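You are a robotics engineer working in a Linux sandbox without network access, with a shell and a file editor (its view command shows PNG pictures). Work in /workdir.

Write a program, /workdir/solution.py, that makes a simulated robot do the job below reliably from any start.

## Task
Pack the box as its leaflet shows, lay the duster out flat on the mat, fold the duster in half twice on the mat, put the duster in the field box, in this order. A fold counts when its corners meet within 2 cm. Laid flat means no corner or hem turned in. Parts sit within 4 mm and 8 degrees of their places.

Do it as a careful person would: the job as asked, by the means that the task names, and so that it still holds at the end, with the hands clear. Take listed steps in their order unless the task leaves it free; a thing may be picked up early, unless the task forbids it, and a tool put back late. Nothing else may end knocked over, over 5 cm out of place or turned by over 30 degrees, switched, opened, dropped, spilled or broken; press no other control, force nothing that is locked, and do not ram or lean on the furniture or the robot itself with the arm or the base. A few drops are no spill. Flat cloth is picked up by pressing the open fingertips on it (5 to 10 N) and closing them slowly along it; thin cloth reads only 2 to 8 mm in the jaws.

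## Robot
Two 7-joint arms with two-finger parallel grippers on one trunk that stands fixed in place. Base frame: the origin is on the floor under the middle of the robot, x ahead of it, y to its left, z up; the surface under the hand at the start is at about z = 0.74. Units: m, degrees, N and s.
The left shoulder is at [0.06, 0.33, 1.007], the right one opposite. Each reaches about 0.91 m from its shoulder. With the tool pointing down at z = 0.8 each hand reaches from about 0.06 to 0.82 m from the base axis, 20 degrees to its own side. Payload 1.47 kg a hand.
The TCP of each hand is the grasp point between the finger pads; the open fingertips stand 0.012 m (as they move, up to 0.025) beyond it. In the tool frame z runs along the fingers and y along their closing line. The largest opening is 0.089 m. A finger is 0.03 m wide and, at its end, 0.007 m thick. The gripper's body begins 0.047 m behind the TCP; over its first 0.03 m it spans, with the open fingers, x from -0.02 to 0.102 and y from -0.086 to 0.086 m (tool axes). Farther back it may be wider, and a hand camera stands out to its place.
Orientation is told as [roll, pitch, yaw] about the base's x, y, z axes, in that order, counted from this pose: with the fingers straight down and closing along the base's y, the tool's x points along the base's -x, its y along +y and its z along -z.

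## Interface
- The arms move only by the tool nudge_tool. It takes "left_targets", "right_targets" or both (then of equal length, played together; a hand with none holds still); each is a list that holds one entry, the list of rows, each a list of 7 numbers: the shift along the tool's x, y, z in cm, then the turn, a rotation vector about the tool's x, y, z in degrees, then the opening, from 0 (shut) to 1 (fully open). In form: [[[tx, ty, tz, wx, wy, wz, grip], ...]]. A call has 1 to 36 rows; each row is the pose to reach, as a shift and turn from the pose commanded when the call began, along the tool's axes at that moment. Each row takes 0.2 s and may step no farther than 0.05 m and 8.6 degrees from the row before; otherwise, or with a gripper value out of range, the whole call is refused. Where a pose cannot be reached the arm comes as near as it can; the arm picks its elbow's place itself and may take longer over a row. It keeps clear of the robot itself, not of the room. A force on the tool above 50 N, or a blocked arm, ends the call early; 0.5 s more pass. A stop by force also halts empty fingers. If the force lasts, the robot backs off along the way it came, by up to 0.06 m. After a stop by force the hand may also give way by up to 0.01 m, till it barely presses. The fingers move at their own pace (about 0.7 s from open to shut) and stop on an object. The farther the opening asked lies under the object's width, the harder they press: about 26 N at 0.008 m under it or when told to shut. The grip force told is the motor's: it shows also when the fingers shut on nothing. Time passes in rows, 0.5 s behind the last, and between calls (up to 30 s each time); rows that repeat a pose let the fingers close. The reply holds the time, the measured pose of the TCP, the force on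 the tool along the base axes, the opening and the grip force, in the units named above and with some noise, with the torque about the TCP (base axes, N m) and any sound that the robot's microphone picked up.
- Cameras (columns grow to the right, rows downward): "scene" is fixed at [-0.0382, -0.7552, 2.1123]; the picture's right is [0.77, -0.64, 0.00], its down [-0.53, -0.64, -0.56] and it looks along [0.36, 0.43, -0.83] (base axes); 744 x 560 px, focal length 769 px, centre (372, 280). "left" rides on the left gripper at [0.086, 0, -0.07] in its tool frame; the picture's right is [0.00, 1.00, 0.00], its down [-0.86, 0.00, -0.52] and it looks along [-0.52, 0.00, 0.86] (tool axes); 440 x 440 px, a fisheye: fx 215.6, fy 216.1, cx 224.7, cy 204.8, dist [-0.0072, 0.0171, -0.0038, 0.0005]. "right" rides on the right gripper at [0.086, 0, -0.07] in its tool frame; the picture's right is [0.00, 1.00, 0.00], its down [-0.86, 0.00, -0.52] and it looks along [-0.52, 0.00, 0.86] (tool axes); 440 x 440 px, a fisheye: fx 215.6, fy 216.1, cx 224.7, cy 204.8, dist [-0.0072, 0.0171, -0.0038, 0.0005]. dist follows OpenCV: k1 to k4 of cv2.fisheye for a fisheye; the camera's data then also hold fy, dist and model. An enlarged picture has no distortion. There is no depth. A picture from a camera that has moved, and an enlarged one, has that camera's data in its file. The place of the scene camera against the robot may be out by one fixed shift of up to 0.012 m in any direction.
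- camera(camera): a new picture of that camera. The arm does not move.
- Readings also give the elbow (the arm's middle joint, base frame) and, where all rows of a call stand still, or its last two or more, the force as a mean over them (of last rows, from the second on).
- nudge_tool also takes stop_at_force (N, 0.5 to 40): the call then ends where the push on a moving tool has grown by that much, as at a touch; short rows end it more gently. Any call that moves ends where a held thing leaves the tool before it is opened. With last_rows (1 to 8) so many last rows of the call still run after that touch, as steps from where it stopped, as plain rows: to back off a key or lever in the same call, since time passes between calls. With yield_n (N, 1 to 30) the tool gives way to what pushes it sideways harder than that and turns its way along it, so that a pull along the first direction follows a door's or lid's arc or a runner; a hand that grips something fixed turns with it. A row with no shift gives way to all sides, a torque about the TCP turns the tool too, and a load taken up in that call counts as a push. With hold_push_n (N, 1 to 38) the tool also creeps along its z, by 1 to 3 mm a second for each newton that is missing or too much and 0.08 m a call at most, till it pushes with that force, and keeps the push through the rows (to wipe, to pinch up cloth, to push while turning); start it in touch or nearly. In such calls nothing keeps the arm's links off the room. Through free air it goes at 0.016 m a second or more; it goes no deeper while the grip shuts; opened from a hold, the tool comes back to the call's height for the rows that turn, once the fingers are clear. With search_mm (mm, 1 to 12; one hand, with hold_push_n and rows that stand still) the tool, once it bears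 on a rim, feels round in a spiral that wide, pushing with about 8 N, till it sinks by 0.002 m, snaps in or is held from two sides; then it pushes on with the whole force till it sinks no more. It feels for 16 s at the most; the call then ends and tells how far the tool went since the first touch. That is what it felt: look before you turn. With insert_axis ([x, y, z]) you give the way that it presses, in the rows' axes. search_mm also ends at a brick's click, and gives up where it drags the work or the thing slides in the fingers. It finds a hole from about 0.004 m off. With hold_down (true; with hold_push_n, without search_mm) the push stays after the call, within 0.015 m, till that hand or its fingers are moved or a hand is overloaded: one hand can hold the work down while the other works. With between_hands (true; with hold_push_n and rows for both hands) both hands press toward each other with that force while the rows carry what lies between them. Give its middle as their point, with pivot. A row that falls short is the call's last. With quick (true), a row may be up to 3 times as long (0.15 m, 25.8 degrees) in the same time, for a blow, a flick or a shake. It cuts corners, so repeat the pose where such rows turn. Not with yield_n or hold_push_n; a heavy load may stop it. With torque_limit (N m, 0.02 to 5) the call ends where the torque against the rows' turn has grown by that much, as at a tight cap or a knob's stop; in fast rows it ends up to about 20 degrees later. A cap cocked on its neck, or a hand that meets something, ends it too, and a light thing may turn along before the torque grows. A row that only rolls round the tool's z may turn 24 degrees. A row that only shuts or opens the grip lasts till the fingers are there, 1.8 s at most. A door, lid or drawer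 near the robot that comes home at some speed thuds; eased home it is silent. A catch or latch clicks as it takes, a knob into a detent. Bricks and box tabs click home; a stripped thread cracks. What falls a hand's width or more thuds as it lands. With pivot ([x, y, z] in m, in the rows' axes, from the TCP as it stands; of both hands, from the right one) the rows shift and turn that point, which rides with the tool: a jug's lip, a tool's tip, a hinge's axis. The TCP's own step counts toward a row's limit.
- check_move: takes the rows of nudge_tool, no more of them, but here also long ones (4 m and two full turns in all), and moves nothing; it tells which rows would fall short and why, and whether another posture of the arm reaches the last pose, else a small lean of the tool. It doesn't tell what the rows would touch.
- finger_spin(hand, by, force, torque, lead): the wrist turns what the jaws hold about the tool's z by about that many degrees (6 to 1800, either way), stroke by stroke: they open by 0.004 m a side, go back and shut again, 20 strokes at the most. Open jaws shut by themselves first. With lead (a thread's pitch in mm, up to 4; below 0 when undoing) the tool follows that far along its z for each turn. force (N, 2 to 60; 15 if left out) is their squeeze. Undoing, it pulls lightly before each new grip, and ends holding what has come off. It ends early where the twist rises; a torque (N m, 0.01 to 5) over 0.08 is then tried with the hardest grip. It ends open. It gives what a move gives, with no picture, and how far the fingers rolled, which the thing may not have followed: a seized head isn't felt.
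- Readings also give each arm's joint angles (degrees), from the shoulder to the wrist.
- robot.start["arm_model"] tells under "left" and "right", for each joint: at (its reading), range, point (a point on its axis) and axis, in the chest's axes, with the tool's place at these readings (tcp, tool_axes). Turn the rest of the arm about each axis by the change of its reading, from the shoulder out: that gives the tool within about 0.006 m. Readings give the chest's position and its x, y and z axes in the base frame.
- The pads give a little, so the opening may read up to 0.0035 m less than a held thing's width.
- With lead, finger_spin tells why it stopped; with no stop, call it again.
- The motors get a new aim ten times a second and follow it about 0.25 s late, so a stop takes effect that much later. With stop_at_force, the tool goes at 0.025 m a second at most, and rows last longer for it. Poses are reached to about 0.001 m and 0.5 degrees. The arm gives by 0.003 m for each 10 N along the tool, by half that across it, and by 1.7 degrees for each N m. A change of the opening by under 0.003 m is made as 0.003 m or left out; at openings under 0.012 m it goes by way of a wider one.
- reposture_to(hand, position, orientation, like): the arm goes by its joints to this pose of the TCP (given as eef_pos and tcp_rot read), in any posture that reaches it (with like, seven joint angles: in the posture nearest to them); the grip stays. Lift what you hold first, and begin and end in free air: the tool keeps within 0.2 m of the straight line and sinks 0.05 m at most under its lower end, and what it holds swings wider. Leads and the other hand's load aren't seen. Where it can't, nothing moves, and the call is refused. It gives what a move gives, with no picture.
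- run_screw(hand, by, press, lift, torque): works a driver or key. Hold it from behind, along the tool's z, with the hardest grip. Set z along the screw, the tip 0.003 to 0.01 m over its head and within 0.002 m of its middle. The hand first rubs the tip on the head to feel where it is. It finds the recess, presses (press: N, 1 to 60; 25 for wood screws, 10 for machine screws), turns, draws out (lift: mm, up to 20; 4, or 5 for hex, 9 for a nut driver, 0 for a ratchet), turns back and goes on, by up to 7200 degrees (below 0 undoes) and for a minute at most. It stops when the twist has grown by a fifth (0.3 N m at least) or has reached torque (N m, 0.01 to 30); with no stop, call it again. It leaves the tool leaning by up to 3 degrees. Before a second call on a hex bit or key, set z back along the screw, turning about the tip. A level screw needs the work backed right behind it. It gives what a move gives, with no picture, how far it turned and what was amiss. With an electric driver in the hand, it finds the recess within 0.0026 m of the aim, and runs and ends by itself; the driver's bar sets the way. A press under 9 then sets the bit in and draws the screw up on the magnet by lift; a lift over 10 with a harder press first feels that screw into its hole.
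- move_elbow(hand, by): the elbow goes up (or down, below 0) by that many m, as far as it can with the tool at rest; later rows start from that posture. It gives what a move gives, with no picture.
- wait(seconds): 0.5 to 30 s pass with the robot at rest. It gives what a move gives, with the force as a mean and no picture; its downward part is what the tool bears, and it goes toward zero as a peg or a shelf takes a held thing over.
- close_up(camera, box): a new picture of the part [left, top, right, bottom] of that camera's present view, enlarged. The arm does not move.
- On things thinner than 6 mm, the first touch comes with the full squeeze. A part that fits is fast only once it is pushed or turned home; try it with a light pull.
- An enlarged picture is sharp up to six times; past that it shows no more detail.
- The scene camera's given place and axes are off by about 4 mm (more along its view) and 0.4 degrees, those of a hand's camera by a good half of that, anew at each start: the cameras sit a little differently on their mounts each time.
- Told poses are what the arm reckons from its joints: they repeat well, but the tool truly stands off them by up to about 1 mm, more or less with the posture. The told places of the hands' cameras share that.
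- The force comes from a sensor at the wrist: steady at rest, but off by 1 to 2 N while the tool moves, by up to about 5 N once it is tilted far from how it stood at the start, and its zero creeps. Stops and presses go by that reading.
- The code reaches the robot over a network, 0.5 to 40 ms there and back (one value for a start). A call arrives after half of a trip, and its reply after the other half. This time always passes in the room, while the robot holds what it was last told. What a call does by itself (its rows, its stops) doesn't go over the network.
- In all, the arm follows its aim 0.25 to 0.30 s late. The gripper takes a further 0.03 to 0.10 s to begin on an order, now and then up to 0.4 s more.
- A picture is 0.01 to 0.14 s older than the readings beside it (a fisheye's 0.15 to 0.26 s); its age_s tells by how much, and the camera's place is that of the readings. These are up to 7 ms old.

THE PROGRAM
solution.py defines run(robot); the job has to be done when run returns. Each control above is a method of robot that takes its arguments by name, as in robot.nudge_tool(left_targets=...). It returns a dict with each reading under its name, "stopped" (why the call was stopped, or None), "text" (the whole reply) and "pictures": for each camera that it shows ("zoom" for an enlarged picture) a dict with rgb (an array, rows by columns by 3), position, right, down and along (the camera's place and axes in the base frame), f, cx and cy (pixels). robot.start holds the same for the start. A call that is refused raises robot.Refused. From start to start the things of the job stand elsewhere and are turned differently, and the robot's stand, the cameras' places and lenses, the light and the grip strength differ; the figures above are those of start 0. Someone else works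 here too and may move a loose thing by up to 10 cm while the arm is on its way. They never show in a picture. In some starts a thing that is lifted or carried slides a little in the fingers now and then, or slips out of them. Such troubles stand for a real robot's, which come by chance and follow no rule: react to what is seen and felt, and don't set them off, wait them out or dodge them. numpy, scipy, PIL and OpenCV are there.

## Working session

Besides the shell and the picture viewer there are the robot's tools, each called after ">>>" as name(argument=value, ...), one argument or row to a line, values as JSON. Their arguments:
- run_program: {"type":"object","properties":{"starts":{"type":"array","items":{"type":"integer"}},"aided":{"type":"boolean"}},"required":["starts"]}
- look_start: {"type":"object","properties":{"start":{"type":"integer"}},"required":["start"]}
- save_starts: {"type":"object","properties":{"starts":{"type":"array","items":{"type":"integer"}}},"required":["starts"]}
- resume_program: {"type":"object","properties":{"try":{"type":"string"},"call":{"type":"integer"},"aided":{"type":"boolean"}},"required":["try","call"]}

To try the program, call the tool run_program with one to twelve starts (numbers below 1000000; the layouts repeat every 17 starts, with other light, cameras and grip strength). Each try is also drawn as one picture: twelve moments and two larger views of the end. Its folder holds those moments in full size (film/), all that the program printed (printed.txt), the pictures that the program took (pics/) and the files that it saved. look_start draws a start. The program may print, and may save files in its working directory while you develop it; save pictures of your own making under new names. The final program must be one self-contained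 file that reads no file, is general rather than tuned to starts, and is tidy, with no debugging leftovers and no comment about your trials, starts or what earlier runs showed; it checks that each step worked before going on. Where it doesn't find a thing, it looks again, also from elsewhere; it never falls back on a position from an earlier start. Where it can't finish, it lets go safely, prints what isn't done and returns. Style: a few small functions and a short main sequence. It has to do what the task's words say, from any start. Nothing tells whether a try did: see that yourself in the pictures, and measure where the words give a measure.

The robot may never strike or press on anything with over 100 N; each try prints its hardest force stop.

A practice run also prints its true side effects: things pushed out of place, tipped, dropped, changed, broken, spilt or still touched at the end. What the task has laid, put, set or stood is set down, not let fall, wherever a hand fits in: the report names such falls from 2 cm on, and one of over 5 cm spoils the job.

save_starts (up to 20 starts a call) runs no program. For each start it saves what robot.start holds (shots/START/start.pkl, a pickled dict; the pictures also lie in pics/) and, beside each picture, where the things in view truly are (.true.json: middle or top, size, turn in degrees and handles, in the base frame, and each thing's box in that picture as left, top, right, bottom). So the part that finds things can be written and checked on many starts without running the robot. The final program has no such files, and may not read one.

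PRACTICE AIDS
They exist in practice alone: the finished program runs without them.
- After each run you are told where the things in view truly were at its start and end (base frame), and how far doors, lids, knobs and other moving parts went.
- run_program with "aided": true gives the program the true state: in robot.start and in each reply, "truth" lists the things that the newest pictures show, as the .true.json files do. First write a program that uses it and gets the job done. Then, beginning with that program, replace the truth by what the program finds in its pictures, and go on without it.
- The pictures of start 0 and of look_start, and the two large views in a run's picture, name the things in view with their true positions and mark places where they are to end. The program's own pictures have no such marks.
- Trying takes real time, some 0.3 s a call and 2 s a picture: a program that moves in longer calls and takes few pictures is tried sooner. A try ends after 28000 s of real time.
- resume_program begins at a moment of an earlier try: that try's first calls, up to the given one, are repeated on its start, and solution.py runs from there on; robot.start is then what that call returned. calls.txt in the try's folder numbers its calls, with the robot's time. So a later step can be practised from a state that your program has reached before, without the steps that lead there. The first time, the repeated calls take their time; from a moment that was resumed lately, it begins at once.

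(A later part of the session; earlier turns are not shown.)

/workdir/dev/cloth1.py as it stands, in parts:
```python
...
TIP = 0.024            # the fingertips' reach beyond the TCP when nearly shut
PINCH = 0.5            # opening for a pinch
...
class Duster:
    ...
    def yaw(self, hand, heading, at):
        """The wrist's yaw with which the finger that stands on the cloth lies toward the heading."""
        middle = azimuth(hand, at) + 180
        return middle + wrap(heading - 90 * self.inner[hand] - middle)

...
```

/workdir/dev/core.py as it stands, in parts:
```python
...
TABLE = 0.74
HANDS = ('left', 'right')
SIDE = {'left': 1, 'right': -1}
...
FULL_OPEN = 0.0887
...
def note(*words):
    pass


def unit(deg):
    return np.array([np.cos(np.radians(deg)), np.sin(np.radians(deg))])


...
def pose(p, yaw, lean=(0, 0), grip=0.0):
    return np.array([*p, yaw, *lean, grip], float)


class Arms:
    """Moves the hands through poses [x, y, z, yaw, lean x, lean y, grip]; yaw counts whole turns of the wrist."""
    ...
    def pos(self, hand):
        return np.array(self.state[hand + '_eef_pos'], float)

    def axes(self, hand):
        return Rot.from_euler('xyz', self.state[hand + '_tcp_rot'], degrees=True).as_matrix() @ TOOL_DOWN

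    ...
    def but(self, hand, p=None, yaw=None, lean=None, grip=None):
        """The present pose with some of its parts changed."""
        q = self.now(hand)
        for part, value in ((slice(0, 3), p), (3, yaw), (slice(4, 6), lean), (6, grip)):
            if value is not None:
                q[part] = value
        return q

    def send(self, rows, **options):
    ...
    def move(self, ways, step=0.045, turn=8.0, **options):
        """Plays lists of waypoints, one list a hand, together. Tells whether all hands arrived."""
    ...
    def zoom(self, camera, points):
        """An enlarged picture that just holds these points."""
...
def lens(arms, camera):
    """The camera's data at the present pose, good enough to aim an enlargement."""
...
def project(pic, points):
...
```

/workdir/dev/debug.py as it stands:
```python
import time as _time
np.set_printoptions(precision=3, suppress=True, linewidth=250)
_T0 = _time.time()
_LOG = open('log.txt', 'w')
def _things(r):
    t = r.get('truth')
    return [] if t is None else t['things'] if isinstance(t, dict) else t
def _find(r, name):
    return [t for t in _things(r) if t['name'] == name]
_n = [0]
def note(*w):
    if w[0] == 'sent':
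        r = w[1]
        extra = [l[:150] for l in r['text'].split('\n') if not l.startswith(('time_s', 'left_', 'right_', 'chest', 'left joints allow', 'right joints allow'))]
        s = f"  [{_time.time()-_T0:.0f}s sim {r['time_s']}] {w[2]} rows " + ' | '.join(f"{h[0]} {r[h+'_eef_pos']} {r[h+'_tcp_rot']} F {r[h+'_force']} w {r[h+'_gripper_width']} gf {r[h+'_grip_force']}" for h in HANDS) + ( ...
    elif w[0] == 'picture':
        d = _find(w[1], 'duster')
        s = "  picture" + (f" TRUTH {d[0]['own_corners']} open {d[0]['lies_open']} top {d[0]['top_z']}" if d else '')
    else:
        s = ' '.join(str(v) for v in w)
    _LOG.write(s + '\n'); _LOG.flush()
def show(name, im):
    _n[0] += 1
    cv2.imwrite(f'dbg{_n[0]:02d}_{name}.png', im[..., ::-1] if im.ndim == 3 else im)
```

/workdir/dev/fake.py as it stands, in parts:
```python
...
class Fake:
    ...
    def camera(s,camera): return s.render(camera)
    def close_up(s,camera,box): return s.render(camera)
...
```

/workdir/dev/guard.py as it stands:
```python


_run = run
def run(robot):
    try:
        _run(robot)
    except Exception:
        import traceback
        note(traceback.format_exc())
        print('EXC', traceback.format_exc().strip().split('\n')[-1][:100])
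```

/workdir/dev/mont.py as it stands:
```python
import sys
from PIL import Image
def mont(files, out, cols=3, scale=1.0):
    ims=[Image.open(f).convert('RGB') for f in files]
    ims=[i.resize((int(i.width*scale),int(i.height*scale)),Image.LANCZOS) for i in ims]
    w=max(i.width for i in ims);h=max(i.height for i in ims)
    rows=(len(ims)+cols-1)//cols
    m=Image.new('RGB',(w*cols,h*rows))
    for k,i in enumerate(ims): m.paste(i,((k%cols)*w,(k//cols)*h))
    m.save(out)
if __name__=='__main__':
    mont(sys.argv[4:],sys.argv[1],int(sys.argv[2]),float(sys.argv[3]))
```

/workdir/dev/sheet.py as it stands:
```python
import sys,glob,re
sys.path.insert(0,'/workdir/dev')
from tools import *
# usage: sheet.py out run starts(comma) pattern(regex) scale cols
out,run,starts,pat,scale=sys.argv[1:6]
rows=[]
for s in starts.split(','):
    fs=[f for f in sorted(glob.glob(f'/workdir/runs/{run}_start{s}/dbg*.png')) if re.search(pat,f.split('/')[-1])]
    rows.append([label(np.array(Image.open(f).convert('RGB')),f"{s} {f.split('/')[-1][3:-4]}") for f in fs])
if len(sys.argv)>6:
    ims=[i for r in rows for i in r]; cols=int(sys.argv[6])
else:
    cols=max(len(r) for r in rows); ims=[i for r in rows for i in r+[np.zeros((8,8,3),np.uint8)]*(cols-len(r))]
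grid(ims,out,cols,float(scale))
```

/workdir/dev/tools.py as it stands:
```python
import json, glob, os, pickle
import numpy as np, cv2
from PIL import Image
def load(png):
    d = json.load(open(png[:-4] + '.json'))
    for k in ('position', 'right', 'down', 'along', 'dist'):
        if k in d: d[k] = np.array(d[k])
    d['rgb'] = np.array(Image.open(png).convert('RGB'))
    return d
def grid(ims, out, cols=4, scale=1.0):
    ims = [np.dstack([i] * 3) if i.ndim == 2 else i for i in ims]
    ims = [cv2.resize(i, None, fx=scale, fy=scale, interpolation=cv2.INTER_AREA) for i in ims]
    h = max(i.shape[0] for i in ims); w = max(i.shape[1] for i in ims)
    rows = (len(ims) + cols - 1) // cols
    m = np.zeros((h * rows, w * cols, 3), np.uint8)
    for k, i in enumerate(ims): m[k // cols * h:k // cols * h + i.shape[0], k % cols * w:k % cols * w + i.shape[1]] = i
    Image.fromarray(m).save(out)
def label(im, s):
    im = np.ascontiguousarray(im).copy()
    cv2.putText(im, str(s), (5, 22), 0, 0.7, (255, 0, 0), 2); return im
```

View /workdir/tmp/a.png

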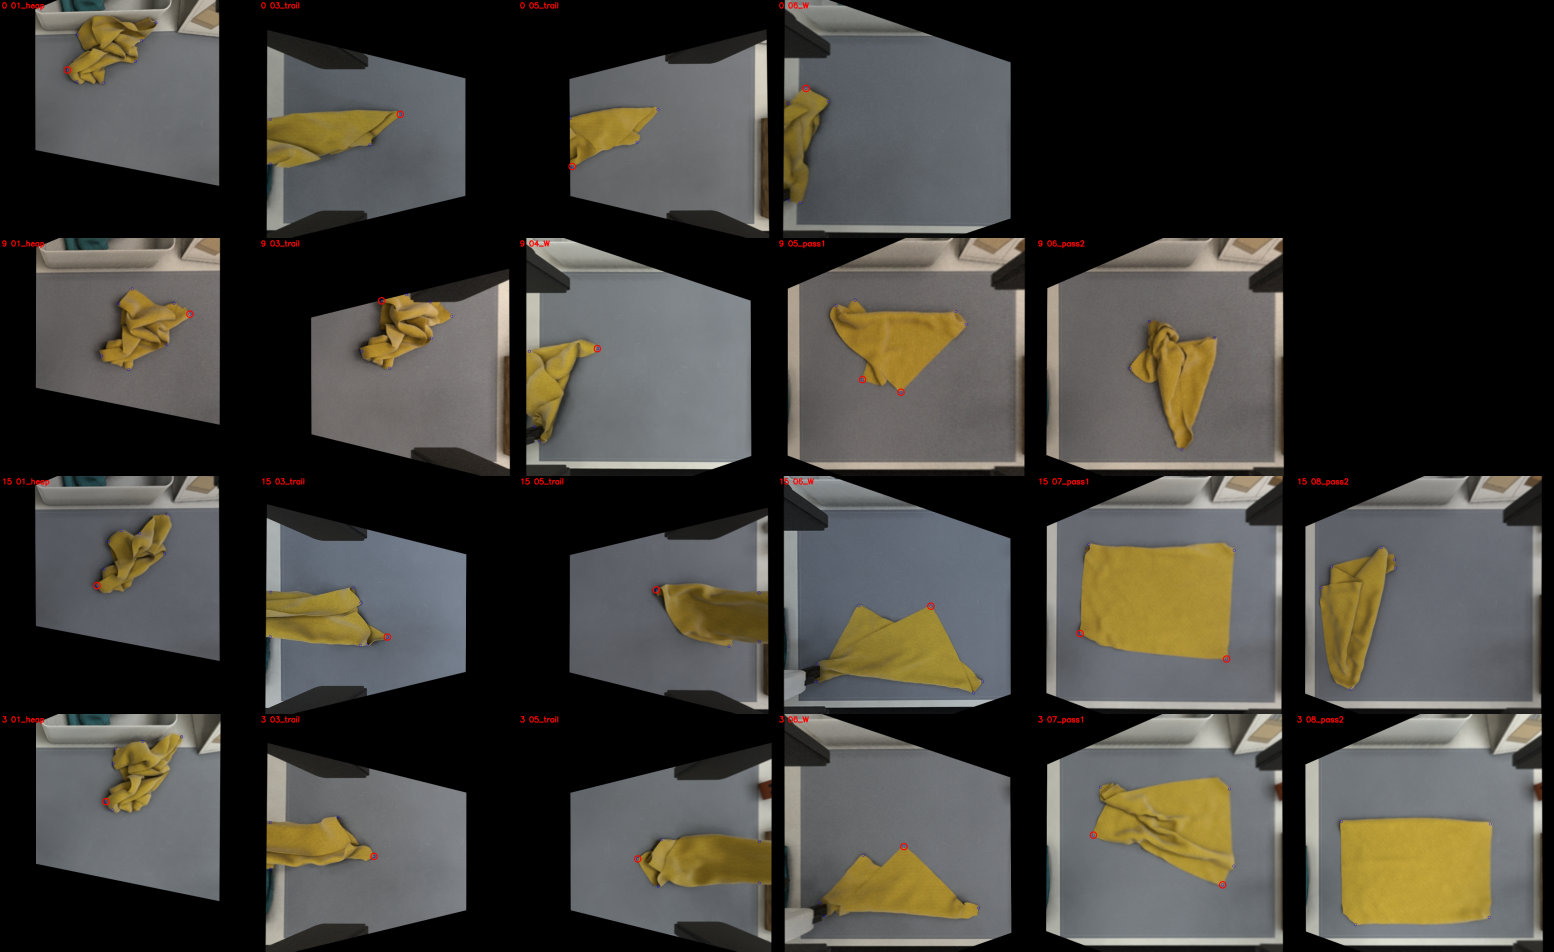

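```bash
cd /workdir; short(){ sed -E 's/\[[0-9]+s sim/[/; s/ gf [0-9.]+//g' | cut -c1-260; }; echo == 9; head -14 runs/007_start9/log.txt | short; echo == 15; tail -22 runs/007_start15/log.txt | head -13| short; echo == 0; sed -n 13,26p runs/007_start0/log.txt | short
```

```text
== 9
  [ 2.4] 9 rows l [0.5146, 0.0654, 1.072] [-0.1, 0.1, 162.3] F [0.1, -0.3, -0.2] w 0.0888 | r [0.3591, -0.4827, 1.0467] [-0.2, -0.1, 108.0] F [0.7, -0.3, 0.1] w 0.0888
  [ 4.2] 6 rows l [0.5505, 0.0839, 1.1199] [-0.1, -0.1, -90.1] F [-0.3, -0.1, 0.2] w 0.0888 | r [0.4196, -0.3556, 1.0195] [0.2, -0.1, -179.8] F [-0.1, -0.3, 0.1] w 0.0888
  picture TRUTH [[0.536, 0.104, 0.741], [0.478, 0.043, 0.741], [0.647, -0.127, 0.741], [0.701, 0.019, 0.741]] open 0.22 top 0.803
  [ 6.2] 5 rows l [0.42, 0.4046, 1.0198] [0.1, 0.1, 179.7] F [0.2, -0.4, 0.0] w 0.0888 | r [0.4193, -0.3554, 1.0193] [0.1, -0.1, 179.9] F [0.0, 0.1, 0.0] w 0.0888
pinch {'right': array([  0.63 ,  -0.131,   0.77 , 360.986,   0.   ,   0.   ,   0.5  ])}
  [ 8.7] 9 rows l [0.4203, 0.4045, 1.0201] [0.0, 0.2, 179.8] F [0.1, 0.0, 0.2] w 0.0888 | r [0.6084, -0.1534, 0.8847] [-0.1, 0.0, -16.8] F [-0.4, -0.2, 0.0] w 0.0491
  [ 9.5] 1 rows l [0.4203, 0.4043, 1.0204] [0.0, 0.2, 179.7] F [0.3, 0.0, 0.0] w 0.0888 | r [0.6315, -0.1308, 0.8716] [0.0, 0.0, 0.7] F [-0.1, 0.0, 0.2] w 0.044
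  [ 10.7] 3 rows l [0.4205, 0.4045, 1.0203] [0.0, 0.2, 179.7] F [0.2, 0.0, 0.0] w 0.0888 | r [0.6284, -0.1307, 0.7682] [0.1, 0.1, 1.2] F [0.1, 0.2, 0.0] w 0.044
  [ 11.6] 2 rows l [0.4204, 0.4045, 1.0204] [0.0, 0.2, 179.7] F [0.0, 0.0, 0.0] w 0.0888 | r [0.6303, -0.1305, 0.7663] [0.2, 0.0, 0.7] F [-0.5, -0.1, 1.5] w 0.044
  [ 13.8] 8 rows l [0.4203, 0.4045, 1.0204] [0.0, 0.2, 179.7] F [0.1, 0.0, 0.0] w 0.0888 | r [0.6313, -0.1102, 0.7672] [-0.1, -0.3, 0.9] F [0.2, -1.8, 5.7] w 0.0
  [ 21.2] 34 rows l [0.4506, 0.3848, 1.0398] [-0.1, -27.9, -89.9] F [0.2, 0.2, 0.0] w 0.0888 | r [0.4709, 0.0734, 1.2547] [-9.6, 20.6, -159.2] F [0.1, 0.1, 0.0] w 0.0
  [ 22.3] 3 rows l [0.4499, 0.3832, 1.0403] [-0.1, -27.9, -89.9] F [0.3, 0.0, 0.1] w 0.0888 | r [0.4604, 0.0834, 1.2891] [-19.4, 17.5, 176.9] F [0.0, 0.2, 0.1] w 0.0
  picture TRUTH [[0.535, 0.104, 0.741], [0.478, 0.043, 0.741], [0.637, -0.136, 0.741], [0.704, 0.019, 0.741]] open 0.22 top 0.803
hang 0.5240000000000005
== 15
short {'left': (array([  0.291,   0.222,   1.099, 135.   ,  -0.   ,  -0.141,   0.   ]), array([  0.29 ,   0.243,   1.1  , 135.   ,   0.   ,   0.   ,   0.   ])), 'right': (array([  0.289,  -0.142,   1.099, 224.9  ,  -0.212,  -0.07 ,   0.   ]), array([  0.29 ,  
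stretched 0.36400446425833843 guess 0.33566217896573414
  [ 72.3] 17 rows l [0.6299, 0.2185, 0.7684] [0.0, 0.0, 135.0] F [-0.7, -0.6, 2.3] w 0.0027 | r [0.6304, -0.1369, 0.7686] [0.0, -0.2, -135.0] F [0.2, 0.3, 0.3] w 0.0023
  [ 74.2] 6 rows l [0.6294, 0.2182, 0.8585] [0.0, 0.1, 135.0] F [0.0, -0.4, 0.1] w 0.0445 | r [0.6301, -0.1374, 0.8586] [-0.1, -0.2, -135.0] F [0.3, -0.1, -0.1] w 0.0449
  [ 76.5] 8 rows l [0.4501, 0.0992, 1.1206] [0.1, 0.0, -90.2] F [0.0, -0.2, 0.4] w 0.0889 | r [0.4197, -0.3561, 1.0192] [0.0, 0.2, 179.7] F [0.4, 0.1, -0.1] w 0.0889
  picture TRUTH [[0.629, 0.249, 0.741], [0.413, 0.24, 0.741], [0.334, -0.141, 0.747], [0.641, -0.152, 0.741]] open 0.89 top 0.763
area 0.12149399999999999 [(array([ 0.333, -0.146]), 92), (array([0.652, 0.237]), 102), (array([0.405, 0.261]), 114), (array([ 0.635, -0.166]), 118)]
pinch {'left': array([  0.411,   0.25 ,   0.77 , 206.86 ,   0.   ,   0.   ,   0.5  ]), 'right': array([  0.343,  -0.137,   0.77 , 131.148,   0.   ,   0.   ,   0.5  ])}
  [ 78.0] 4 rows l [0.4095, 0.251, 0.8699] [0.0, -0.3, -152.9] F [0.3, 0.2, 0.1] w 0.0441 | r [0.3421, -0.1381, 0.8702] [0.2, 0.0, 131.3] F [0.7, 0.6, -0.1] w 0.0441
  [ 79.3] 3 rows l [0.4107, 0.2513, 0.7697] [-0.5, 0.0, -153.4] F [-0.1, -0.4, 0.3] w 0.0441 | r [0.3431, -0.1367, 0.7702] [0.0, -0.3, 131.5] F [0.2, 0.0, 0.0] w 0.0441
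  [ 80.3] 2 rows l [0.4113, 0.249, 0.7652] [0.2, 0.3, -153.4] F [-0.1, -0.3, 0.4] w 0.0441 | r [0.3431, -0.1369, 0.766] [-0.1, -0.2, 131.0] F [0.0, -0.1, 0.5] w 0.0441
  [ 82.4] 8 rows l [0.4214, 0.2301, 0.7666] [0.1, 0.0, -152.9] F [-0.4, 1.5, 5.5] w 0.0023 | r [0.3594, -0.1228, 0.7664] [-0.3, 0.1, 130.8] F [-1.1, -1.4, 5.6] w 0.0012
  [ 85.3] 11 rows l [0.6187, 0.1985, 1.0991] [0.2, 0.3, -135.2] F [-0.1, -0.4, -0.2] w 0.0023 | r [0.6208, -0.1178, 1.0972] [0.1, 0.0, 135.0] F [0.3, 0.0, -0.5] w 0.0012
== 0
hang 0.39600000000000035
  [ 25.2] 14 rows l [0.4605, 0.2737, 1.0086] [0.2, 0.5, -179.7] F [0.1, -0.1, 0.2] w 0.0027 | r [0.4598, -0.1561, 1.0405] [0.1, 0.4, 89.9] F [-0.3, 0.5, 0.1] w 0.0887
  picture TRUTH [[0.477, 0.269, 0.963], [0.408, 0.155, 0.791], [0.524, -0.01, 0.741], [0.411, 0.188, 0.741]] open 0.2 top 0.999
pinch {'right': array([  0.521,   0.003,   0.77 , 194.64 ,   0.   ,   0.   ,   0.5  ])}
  [ 27.0] 6 rows l [0.4602, 0.273, 1.0085] [0.2, 0.4, -179.7] F [-0.1, -0.2, 0.2] w 0.0027 | r [0.5212, 0.0047, 0.871] [-0.2, 0.0, -165.3] F [0.5, 0.3, 0.3] w 0.0445
  [ 28.2] 3 rows l [0.4602, 0.2731, 1.0084] [0.2, 0.4, -179.7] F [-0.1, -0.1, 0.3] w 0.0027 | r [0.5199, 0.0033, 0.7688] [-0.2, -0.1, -165.4] F [0.1, 0.4, -0.5] w 0.0445
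  [ 29.1] 2 rows l [0.4602, 0.273, 1.0085] [0.2, 0.4, -179.7] F [-0.1, 0.0, 0.2] w 0.0027 | r [0.5216, 0.0037, 0.766] [-0.2, 0.0, -165.4] F [-0.3, 0.1, 1.6] w 0.0447
  [ 31.3] 8 rows l [0.4602, 0.273, 1.0085] [0.2, 0.4, -179.7] F [0.1, -0.1, 0.2] w 0.0027 | r [0.5172, 0.025, 0.7666] [0.1, 0.4, -165.3] F [0.1, -1.8, 5.9] w 0.0
  [ 34.0] 8 rows l [0.4599, 0.2727, 0.9505] [0.0, -0.1, -180.0] F [0.0, -0.1, 0.0] w 0.0885 | r [0.5172, 0.0253, 0.7666] [0.0, 0.4, -165.3] F [0.3, -1.6, 5.6] w 0.0
  [ 38.5] 19 rows l [0.4502, 0.3842, 1.0397] [0.1, -28.0, -90.2] F [0.0, -0.1, 0.1] w 0.0887 | r [0.4608, 0.086, 1.2878] [-19.1, 17.4, 176.9] F [-0.6, 0.4, 0.6] w 0.0
  picture TRUTH [[0.464, 0.223, 0.761], [0.423, 0.181, 0.779], [0.534, -0.007, 0.741], [0.409, 0.187, 0.741]] open 0.26 top 0.801
hang 0.5860000000000005
  [ 41.3] 11 rows l [0.4605, 0.2038, 1.0406] [-0.3, 0.0, -89.7] F [0.0, 0.0, 0.2] w 0.0887 | r [0.4607, -0.226, 1.1991] [0.0, 0.2, -179.9] F [0.1, 0.3, -0.1] w 0.0
  picture TRUTH [[0.464, 0.223, 0.761], [0.423, 0.181, 0.779], [0.534, -0.007, 0.741], [0.409, 0.187, 0.741]] open 0.26 top 0.801
```

```bash
cd /workdir; python3 dev/sheet.py tmp/a.png 007 1,4,6,7 'W|pass' 0.55
```

```text
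(no output)
```

View /workdir/tmp/a.png

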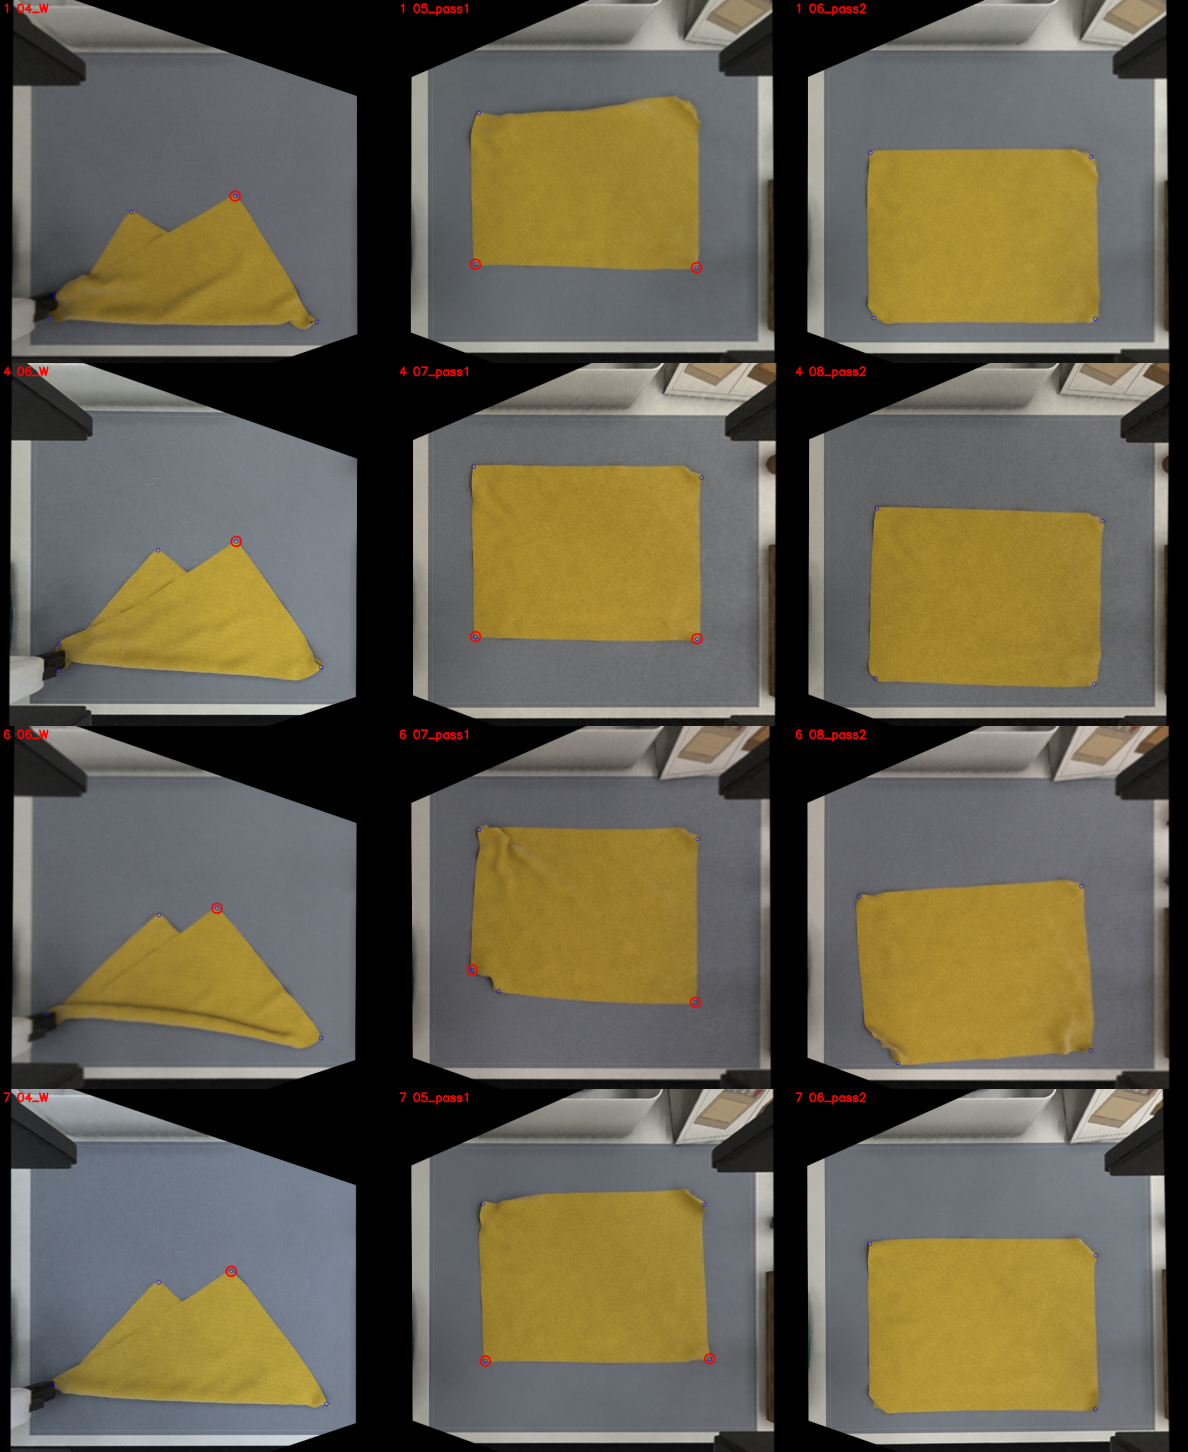

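```bash
cd /workdir; sed -n 33,44p runs/007_start4/calls.txt | cut -c1-150; grep -n "picture" runs/007_start4/log.txt | tail -2 | cut -c1-200; grep -n -A9 "^pinch" runs/007_start15/log.txt | tail -5 | sed -E 's/\[[0-9]+s sim/[/; s/ gf [0-9.]+//g' | cut -c1-330
```

```text
33 59.2 s nudge_tool
34 60.2 s nudge_tool
35 62.4 s nudge_tool
36 65.1 s nudge_tool
37 67.5 s nudge_tool
38 71.5 s nudge_tool
39 73.4 s nudge_tool
40 76.5 s nudge_tool
41 76.5 s close_up
42 78.7 s nudge_tool
43 79.9 s nudge_tool
44 80.8 s nudge_tool
54:  picture TRUTH [[0.653, 0.243, 0.744], [0.344, 0.239, 0.741], [0.338, -0.164, 0.741], [0.641, -0.159, 0.741]] open 0.98 top 0.752
69:  picture TRUTH [[0.579, 0.229, 0.743], [0.274, 0.233, 0.741], [0.258, -0.166, 0.741], [0.562, -0.174, 0.741]] open 0.99 top 0.749
60-  [ 85.3] 11 rows l [0.6187, 0.1985, 1.0991] [0.2, 0.3, -135.2] F [-0.1, -0.4, -0.2] w 0.0023 | r [0.6208, -0.1178, 1.0972] [0.1, 0.0, 135.0] F [0.3, 0.0, -0.5] w 0.0012
61-  [ 88.2] 13 rows l [0.6194, 0.2557, 1.1001] [-0.1, -0.1, -135.2] F [0.1, -0.3, 0.1] w 0.0023 | r [0.6197, -0.1763, 1.0999] [-0.1, 0.0, 135.0] F [0.2, -0.1, 0.1] w 0.0
62-  NOTE ['stopped in row 13 (right hand): the held thing left the tool; the commanded pose is now the measured one']
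63-short {'left': (array([  0.619,   0.256,   1.1  , 224.8  ,  -0.141,   0.   ,   0.   ]), array([  0.62 ,   0.259,   1.1  , 225.   ,   0.   ,   0.   ,   0.   ])), 'right': (array([  0.62 ,  -0.176,   1.1  , 135.   ,   0.071,   0.071,   0.   ]), array([  0.62 ,  -0.179,   1.1  , 135.   ,   0.   ,   0.   ,   0.   ]))}
64-stretched 0.43200015046293677 guess 0.36812859884570714
```

```bash
cd /workdir; python3 - <<'E'
s=open('dev/cloth1.py').read()
open('dev/cloth_lib.py','w').write(s[:s.index('def run(robot)')])
E
cat >> dev/debug.py <<'E'
def resumed(robot):
    if 'left' not in (robot.start.get('pictures') or {}):
        pics = {c: robot.camera(camera=c)['pictures'][c] for c in HANDS}
        robot.start['pictures'] = pics
def jaws(arms, h, name, r=0.045):
    A = arms.axes(h); p = arms.pos(h)
    pts = [p + A @ [0, b * r, 0.015 + c * r] for b in (-1, 1) for c in (-1, 1)]
    cam = lens(arms, h); uv = project(cam, np.array([p + A @ [0, 0, 0.015]]))[0]; k = int(r / 0.12 * 216)
    reply = arms.robot.close_up(camera=h, box=[int(uv[0] - k), int(uv[1] - k), int(uv[0] + k), int(uv[1] + k)])
    note('picture', reply)
    show(name + h[0], reply['pictures']['zoom']['rgb'])
E
cat > dev/e4.py <<'E'
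def run(robot):
    resumed(robot)
    arms = Arms(robot)
    d = Duster(arms, [0.482, 0.024]); d.mid = 0.04
    spots = {'left': (np.array([0.344, 0.239]), -45), 'right': (np.array([0.338, -0.164]), 45)}
    inset = {'left': 0.035, 'right': 0.025}
    low = {}
    for h, (p, heading) in spots.items():
        at = np.r_[p + unit(heading) * (inset[h] - PINCH * FULL_OPEN / 2), TABLE + TIP + 0.006]
        low[h] = pose(at, d.yaw(h, heading, at), grip=PINCH)
    up = np.array([0, 0, 1, 0, 0, 0, 0.0])
    arms.move({h: [q + 0.1 * up] for h, q in low.items()}, quick=True)
    arms.move({h: [q + 0.02 * up, q] for h, q in low.items()})
    arms.send({h: [q] * 5 for h, q in low.items()}, hold_push_n=6)
    for h in HANDS: jaws(arms, h, 'down')
    for a, b in ((0.5, 0.25), (0.25, 0)):
        arms.send({h: [arms.but(h, arms.pos(h) + [0, 0, 0.0002 * (i % 2)], grip=g) for i, g in enumerate(np.linspace(a, b, 5)[1:])] for h in HANDS}, hold_push_n=6)
        for h in HANDS: jaws(arms, h, 'shut')
    base = {h: arms.pos(h) for h in HANDS}
    arms.move({h: [arms.but(h, base[h] + np.r_[unit(spots[h][1]) * 0.04, 0.07])] for h in HANDS}, step=0.02)
    for h in HANDS: jaws(arms, h, 'up')
    arms.move({h: [arms.but(h, base[h] + [0, 0, 0.002])] for h in HANDS}, step=0.02)
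    arms.move({h: [arms.but(h, grip=0.25), arms.but(h, grip=0.5)] for h in HANDS})
    for h in HANDS: jaws(arms, h, 'open')
    arms.move({h: [arms.but(h, base[h] + [0, 0, 0.03])] for h in HANDS})
    for h in HANDS: jaws(arms, h, 'off', 0.06)
E
cat dev/core.py dev/debug.py dev/cloth_lib.py dev/e4.py dev/guard.py > solution.py; python3 dev/fake.py
```

```text
sim 13.0 calls 10
```

>>> resume_program(
  try="007_start4",
  call=40,
  aided=true,
)

```text
start 4: the program ran to its end; ended at 91 s after 23 calls; force stops 0; side effects: none; picture: runs/008_start4/film.png
truly, at the start (base frame, m): flight pack middle [0.573, -0.399, 0.795], turned -76.0 degrees; flight pack middle [0.629, -0.392, 0.795], turned -90.0 degrees; glue bottle middle [0.649, -0.498, 0.791], turned 60.0 degrees; propeller tube middle [0.657, -0.307, 0.807], turned -171.0 degrees; cell checker middle [0.582, -0.488, 0.778], turned 131.0 degrees; duster middle [0.688, 0.021, 0.763], its own corners [[0.624, 0.107, 0.741], [0.597, 0.017, 0.748], [0.799, -0.068, 0.741], [0.64, 0.078, 0.784]], 18% lying open; mat top [0.482, 0.024, 0.74], turned -90.0 degrees; field box top [0.343, -0.421, 0.746], turned -90.0 degrees; field box middle [0.375, -0.421, 0.763], turned -90.0 degrees; field box leaflet middle [0.861, -0.318, 0.873], turned -95.0 degrees; teal t-shirt middle [0.881, 0.114, 0.779], its own corners (two of the hem, then the upper outer ends) [[0.8, 0.119, 0.746], [0.876, 0.137, 0.745], [0.897, 0.015, 0.745], [0.82, 0.187, 0.747]], the middle of its top edge [0.973, 0.061, 0.746], 17% lying open; laundry tub middle [0.872, 0.104, 0.782], turned -90.0 degrees; folded teal t-shirt middle [0.378, 0.461, 0.771], turned -89.0 degrees; folded teal t-shirt middle [0.376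, 0.453, 0.75], turned -91.0 degrees
truly, at the end (base frame, m): flight pack middle [0.573, -0.399, 0.795], turned -76.0 degrees; flight pack middle [0.629, -0.392, 0.795], turned -90.0 degrees; glue bottle middle [0.649, -0.498, 0.791], turned 60.0 degrees; propeller tube middle [0.657, -0.307, 0.807], turned -171.0 degrees; cell checker middle [0.582, -0.488, 0.778], turned 131.0 degrees; duster middle [0.487, 0.042, 0.741], its own corners [[0.645, 0.243, 0.743], [0.343, 0.241, 0.741], [0.329, -0.165, 0.741], [0.635, -0.161, 0.741]], 99% lying open; mat top [0.482, 0.024, 0.74], turned -90.0 degrees; field box top [0.343, -0.421, 0.746], turned -90.0 degrees; folded teal t-shirt middle [0.376, 0.453, 0.75], turned -91.0 degrees; folded teal t-shirt middle [0.378, 0.461, 0.771], turned -89.0 degrees; field box middle [0.375, -0.421, 0.763], turned -90.0 degrees
```

```bash
cd /workdir; grep -v '^pinch' runs/008_start4/log.txt | sed -E 's/ gf [0-9.]+//g' | uniq | cut -c1-230; python3 dev/mont.py tmp/a.png 6 0.6 runs/008_start4/dbg*l.png runs/008_start4/dbg*r.png
```

```text
  [397s sim 78.1] 4 rows l [0.3516, 0.2298, 0.8699] [-0.1, -0.2, -135.1] F [-0.3, -0.2, -0.3] w 0.0444 | r [0.3415, -0.1627, 0.8685] [0.1, 0.5, 134.8] F [0.0, 0.0, 0.2] w 0.0444
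  [399s sim 79.4] 3 rows l [0.3535, 0.2302, 0.7707] [-0.1, -0.2, -135.1] F [0.1, -0.4, 0.5] w 0.0444 | r [0.3401, -0.161, 0.7706] [0.0, -0.1, 134.7] F [0.0, 0.0, 0.3] w 0.0444
  [405s sim 81.0] 5 rows l [0.3541, 0.2297, 0.7643] [0.2, 0.3, -134.6] F [-0.6, -0.7, 5.3] w 0.0444 | r [0.3399, -0.1618, 0.7649] [-0.4, -0.1, 135.3] F [-0.6, 0.6, 5.3] w 0.0448
  picture TRUTH [[0.653, 0.243, 0.744], [0.345, 0.239, 0.741], [0.339, -0.166, 0.741], [0.641, -0.159, 0.741]] open 0.98 top 0.752
  [415s sim 83.0] 4 rows l [0.3553, 0.2286, 0.7664] [0.7, 0.4, -134.8] F [1.6, -1.6, 5.9] w 0.0216 | r [0.3409, -0.1609, 0.7667] [-0.6, 0.1, 135.6] F [1.3, 2.4, 4.6] w 0.0208
  picture TRUTH [[0.651, 0.239, 0.744], [0.349, 0.236, 0.741], [0.336, -0.17, 0.741], [0.641, -0.161, 0.741]] open 0.99 top 0.749
  [427s sim 84.8] 4 rows l [0.355, 0.2289, 0.7661] [0.6, 0.3, -134.9] F [0.6, -1.8, 5.6] w 0.0024 | r [0.34, -0.1615, 0.766] [-0.1, -0.1, 135.5] F [-0.1, 0.8, 5.4] w 0.0
  picture TRUTH [[0.646, 0.241, 0.743], [0.354, 0.23, 0.741], [0.338, -0.166, 0.74], [0.636, -0.162, 0.741]] open 0.98 top 0.751
  [438s sim 86.5] 5 rows l [0.381, 0.2021, 0.8323] [0.2, 0.2, -135.0] F [-0.3, 0.0, -0.1] w 0.0024 | r [0.3683, -0.1348, 0.8341] [-0.1, -0.1, 135.2] F [0.1, -0.2, 0.1] w 0.0
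  picture TRUTH [[0.645, 0.243, 0.743], [0.38, 0.204, 0.805], [0.33, -0.165, 0.741], [0.635, -0.161, 0.741]] open 0.95 top 0.817
  [447s sim 87.9] 4 rows l [0.3548, 0.2283, 0.768] [0.2, 0.2, -134.9] F [0.0, -0.1, 0.1] w 0.0024 | r [0.3394, -0.161, 0.7672] [0.0, -0.1, 135.3] F [-0.2, 0.0, 0.4] w 0.0
  [455s sim 90.0] 2 rows l [0.3547, 0.2287, 0.7692] [0.2, 0.3, -134.9] F [-0.2, 0.0, 0.1] w 0.0444 | r [0.3392, -0.161, 0.7672] [0.0, -0.1, 135.3] F [-0.1, -0.1, 0.4] w 0.044
  picture TRUTH [[0.645, 0.243, 0.743], [0.343, 0.241, 0.741], [0.329, -0.165, 0.741], [0.635, -0.161, 0.741]] open 0.99 top 0.749
  [461s sim 90.8] 1 rows l [0.3548, 0.2295, 0.7959] [0.3, 0.3, -134.9] F [-0.2, 0.0, 0.1] w 0.0444 | r [0.3402, -0.1616, 0.7969] [-0.1, -0.1, 135.3] F [0.0, 0.2, 0.2] w 0.044
  picture TRUTH [[0.645, 0.243, 0.743], [0.343, 0.241, 0.741], [0.329, -0.165, 0.741], [0.635, -0.161, 0.741]] open 0.99 top 0.749
```

View /workdir/tmp/a.png

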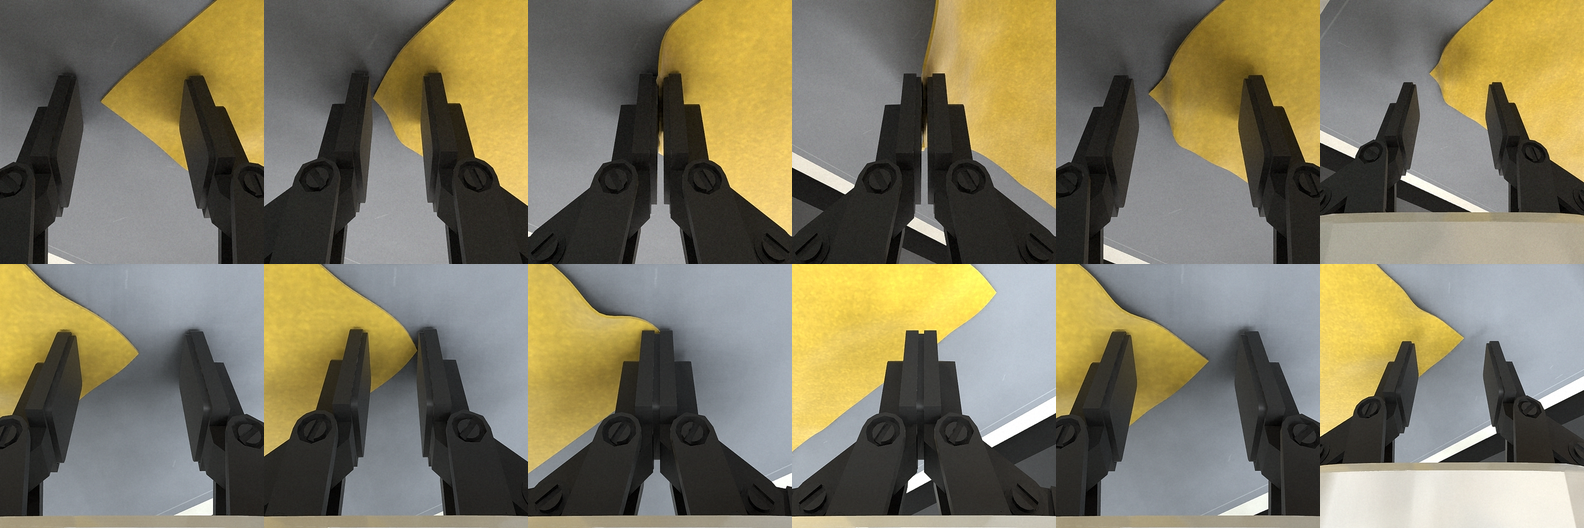

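```bash
cd /workdir; cat >> dev/debug.py <<'E'
def spot(arms, h, p, name, r=0.05):
    pic = arms.zoom(h, [[p[0] + a * r, p[1] + b * r, TABLE] for a in (-1, 1) for b in (-1, 1)])
    show(name + h[0], pic['rgb'])
E
cat > dev/e4.py <<'E'
def run(robot):
    resumed(robot)
    arms = Arms(robot)
    d = Duster(arms, [0.482, 0.024]); d.mid = 0.04
    C = {'left': np.array([0.344, 0.239]), 'right': np.array([0.338, -0.164])}
    low = {'left': pose([*(C['left'] + unit(-45) * 0.015), 0.768], 225, grip=0.5),
           'right': pose([*(C['right'] + [0.003, 0.028]), 0.768], 180, grip=0.4)}
    up = np.array([0, 0, 1, 0, 0, 0, 0.0])
    arms.move({h: [q + 0.1 * up] for h, q in low.items()}, quick=True)
    arms.move({h: [q + 0.02 * up, q] for h, q in low.items()})
    arms.send({h: [q] * 4 + [np.r_[q[:2], q[2] + 0.0002 * (i % 2), q[3:6], g] for i, g in enumerate(np.linspace(q[6], 0, 9)[1:])] for h, q in low.items()}, hold_push_n=6)
    for h in HANDS: jaws(arms, h, 'shut')
    base = {h: arms.pos(h) for h in HANDS}
    way = lambda pts: {h: [arms.but(h, base[h] + [x, -SIDE[h] * 0.0, z]) for x, z in pts] for h in HANDS}
    arms.move(way([(0.04, 0.07), (0.14, 0.125)]), step=0.02)
    for h in HANDS: jaws(arms, h, 'up')
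    arms.move(way([(0.22, 0.09), (0.275, 0.03), (0.285, 0.006)]), step=0.02)
    for h in HANDS: jaws(arms, h, 'over')
    arms.move({h: [arms.but(h, grip=0.25), arms.but(h, grip=0.5)] for h in HANDS})
    for h in HANDS: jaws(arms, h, 'open')
    arms.move({h: [arms.but(h, arms.pos(h) + [0, 0, 0.04])] for h in HANDS})
    for h in HANDS: jaws(arms, h, 'off', 0.06)
    arms.move({h: [arms.but(h, arms.pos(h) + [-0.09, 0, 0.04], grip=1, yaw=180)] for h in HANDS})
    for h in HANDS: spot(arms, h, base[h][:2] + [0.28, 0], 'top')
E
cat dev/core.py dev/debug.py dev/cloth_lib.py dev/e4.py dev/guard.py > solution.py; python3 dev/fake.py
```

```text
sim 16.3 calls 9
```

>>> resume_program(
  try="007_start4",
  call=40,
  aided=true,
)

```text
start 4: the program ran to its end; ended at 99 s after 22 calls; force stops 0; side effects: none; picture: runs/009_start4/film.png
truly, at the start (base frame, m): flight pack middle [0.573, -0.399, 0.795], turned -76.0 degrees; flight pack middle [0.629, -0.392, 0.795], turned -90.0 degrees; glue bottle middle [0.649, -0.498, 0.791], turned 60.0 degrees; propeller tube middle [0.657, -0.307, 0.807], turned -171.0 degrees; cell checker middle [0.582, -0.488, 0.778], turned 131.0 degrees; duster middle [0.688, 0.021, 0.763], its own corners [[0.624, 0.107, 0.741], [0.597, 0.017, 0.748], [0.799, -0.068, 0.741], [0.64, 0.078, 0.784]], 18% lying open; mat top [0.482, 0.024, 0.74], turned -90.0 degrees; field box top [0.343, -0.421, 0.746], turned -90.0 degrees; field box middle [0.375, -0.421, 0.763], turned -90.0 degrees; field box leaflet middle [0.861, -0.318, 0.873], turned -95.0 degrees; teal t-shirt middle [0.881, 0.114, 0.779], its own corners (two of the hem, then the upper outer ends) [[0.8, 0.119, 0.746], [0.876, 0.137, 0.745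], [0.897, 0.015, 0.745], [0.82, 0.187, 0.747]], the middle of its top edge [0.973, 0.061, 0.746], 17% lying open; laundry tub middle [0.872, 0.104, 0.782], turned -90.0 degrees; folded teal t-shirt middle [0.378, 0.461, 0.771], turned -89.0 degrees; folded teal t-shirt middle [0.376, 0.453, 0.75], turned -91.0 degrees
truly, at the end (base frame, m): flight pack middle [0.573, -0.399, 0.795], turned -76.0 degrees; flight pack middle [0.629, -0.392, 0.795], turned -90.0 degrees; glue bottle middle [0.649, -0.498, 0.791], turned 60.0 degrees; propeller tube middle [0.657, -0.307, 0.807], turned -171.0 degrees; cell checker middle [0.582, -0.488, 0.778], turned 131.0 degrees; duster middle [0.6, 0.042, 0.743], its own corners [[0.646, 0.246, 0.741], [0.629, 0.231, 0.746], [0.627, -0.157, 0.745], [0.649, -0.159, 0.741]], 44% lying open; mat top [0.482, 0.024, 0.74], turned -90.0 degrees; field box top [0.343, -0.421, 0.746], turned -90.0 degrees; folded teal t-shirt middle [0.378, 0.461, 0.771], turned -89.0 degrees; folded teal t-shirt middle [0.376, 0.453, 0.75], turned -91.0 degrees; field box middle [0.375, -0.421, 0.763], turned -90.0 degrees; laundry tub middle [0.872, 0.104, 0.782], turned -90.0 degrees; teal t-shirt middle [0.881, 0.114, 0.779], its own corners (two of the hem, then the upper outer ends) [[0.8, 0.119, 0.746], [0.876, 0.137, 0.745], [0.897, 0.015, 0.745], [0.82, 0.187, 0.747]], the middle of its top edge [0.973, 0.061, 0.746], 17% lying open; field box leaflet middle [0.861, -0.318, 0.873], turned -95.0 degrees
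```

```bash
cd /workdir; cat > dev/lg.sh <<'E'
sed -E 's/ gf [0-9.]+//g; s/\[([0-9]+)s sim/[\1/; s/, /,/g; s/ rows//' "$1" | uniq | cut -c1-${2:-220}
E
R=$(ls -d runs/* | tail -1); sh dev/lg.sh $R/log.txt | tail -13; python3 dev/mont.py tmp/a.png 6 0.6 $R/dbg*l.png $R/dbg*r.png
```

```text
  [46 88.4] 12 l [0.3571,0.2261,0.7661] [0.8,0.1,-135.1] F [1.0,-2.5,5.4] w 0.0024 | r [0.3421,-0.1335,0.7663] [-0.4,0.5,180.0] F [-0.2,3.7,6.3] w 0.0032
  picture TRUTH [[0.646,0.246,0.743],[0.356,0.226,0.742],[0.34,-0.148,0.74],[0.642,-0.158,0.741]] open 0.97 top 0.756
  [62 91.2] 11 l [0.4961,0.2259,0.8868] [0.5,-0.1,-135.2] F [0.0,-3.5,0.1] w 0.0024 | r [0.4814,-0.134,0.8867] [-0.2,0.1,180.0] F [-0.2,3.6,0.0] w 0.0032
  picture TRUTH [[0.646,0.246,0.743],[0.495,0.226,0.863],[0.477,-0.141,0.848],[0.642,-0.158,0.741]] open 0.54 top 0.875
  [81 94.2] 12 l [0.642,0.2263,0.7727] [0.5,-0.1,-135.2] F [-0.3,-3.1,0.5] w 0.0024 | r [0.6279,-0.1331,0.7735] [-0.3,0.2,180.0] F [-0.7,3.0,1.1] w 0.0032
  picture TRUTH [[0.646,0.246,0.741],[0.641,0.226,0.748],[0.622,-0.145,0.744],[0.649,-0.159,0.741]] open 0.44 top 0.764
  picture TRUTH [[0.646,0.246,0.741],[0.641,0.226,0.748],[0.623,-0.145,0.744],[0.649,-0.159,0.741]] open 0.44 top 0.764
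  [91 95.6] 2 l [0.6422,0.2298,0.7718] [0.5,-0.1,-134.7] F [-0.1,0.1,0.2] w 0.0444 | r [0.6281,-0.136,0.7731] [0.0,-0.1,179.9] F [-0.1,-0.3,0.2] w 0.044
  picture TRUTH [[0.646,0.246,0.741],[0.629,0.231,0.746],[0.624,-0.156,0.745],[0.649,-0.159,0.741]] open 0.44 top 0.764
  [98 96.5] 1 l [0.6416,0.2297,0.8118] [0.2,0.2,-134.7] F [-0.6,0.1,0.2] w 0.0444 | r [0.6276,-0.1362,0.8123] [0.0,-0.1,179.9] F [-0.5,0.0,0.1] w 0.044
  picture TRUTH [[0.646,0.246,0.741],[0.629,0.231,0.746],[0.627,-0.157,0.745],[0.649,-0.159,0.741]] open 0.44 top 0.763
  [103 98.6] 6 l [0.5513,0.2298,0.8519] [0.1,0.3,179.9] F [-0.7,-0.1,0.2] w 0.0888 | r [0.5377,-0.1359,0.8523] [0.2,0.1,179.8] F [-0.1,-0.2,0.2] w 0.0888
  picture TRUTH [[0.646,0.246,0.741],[0.629,0.231,0.746],[0.627,-0.157,0.745],[0.649,-0.159,0.741]] open 0.44 top 0.763
```

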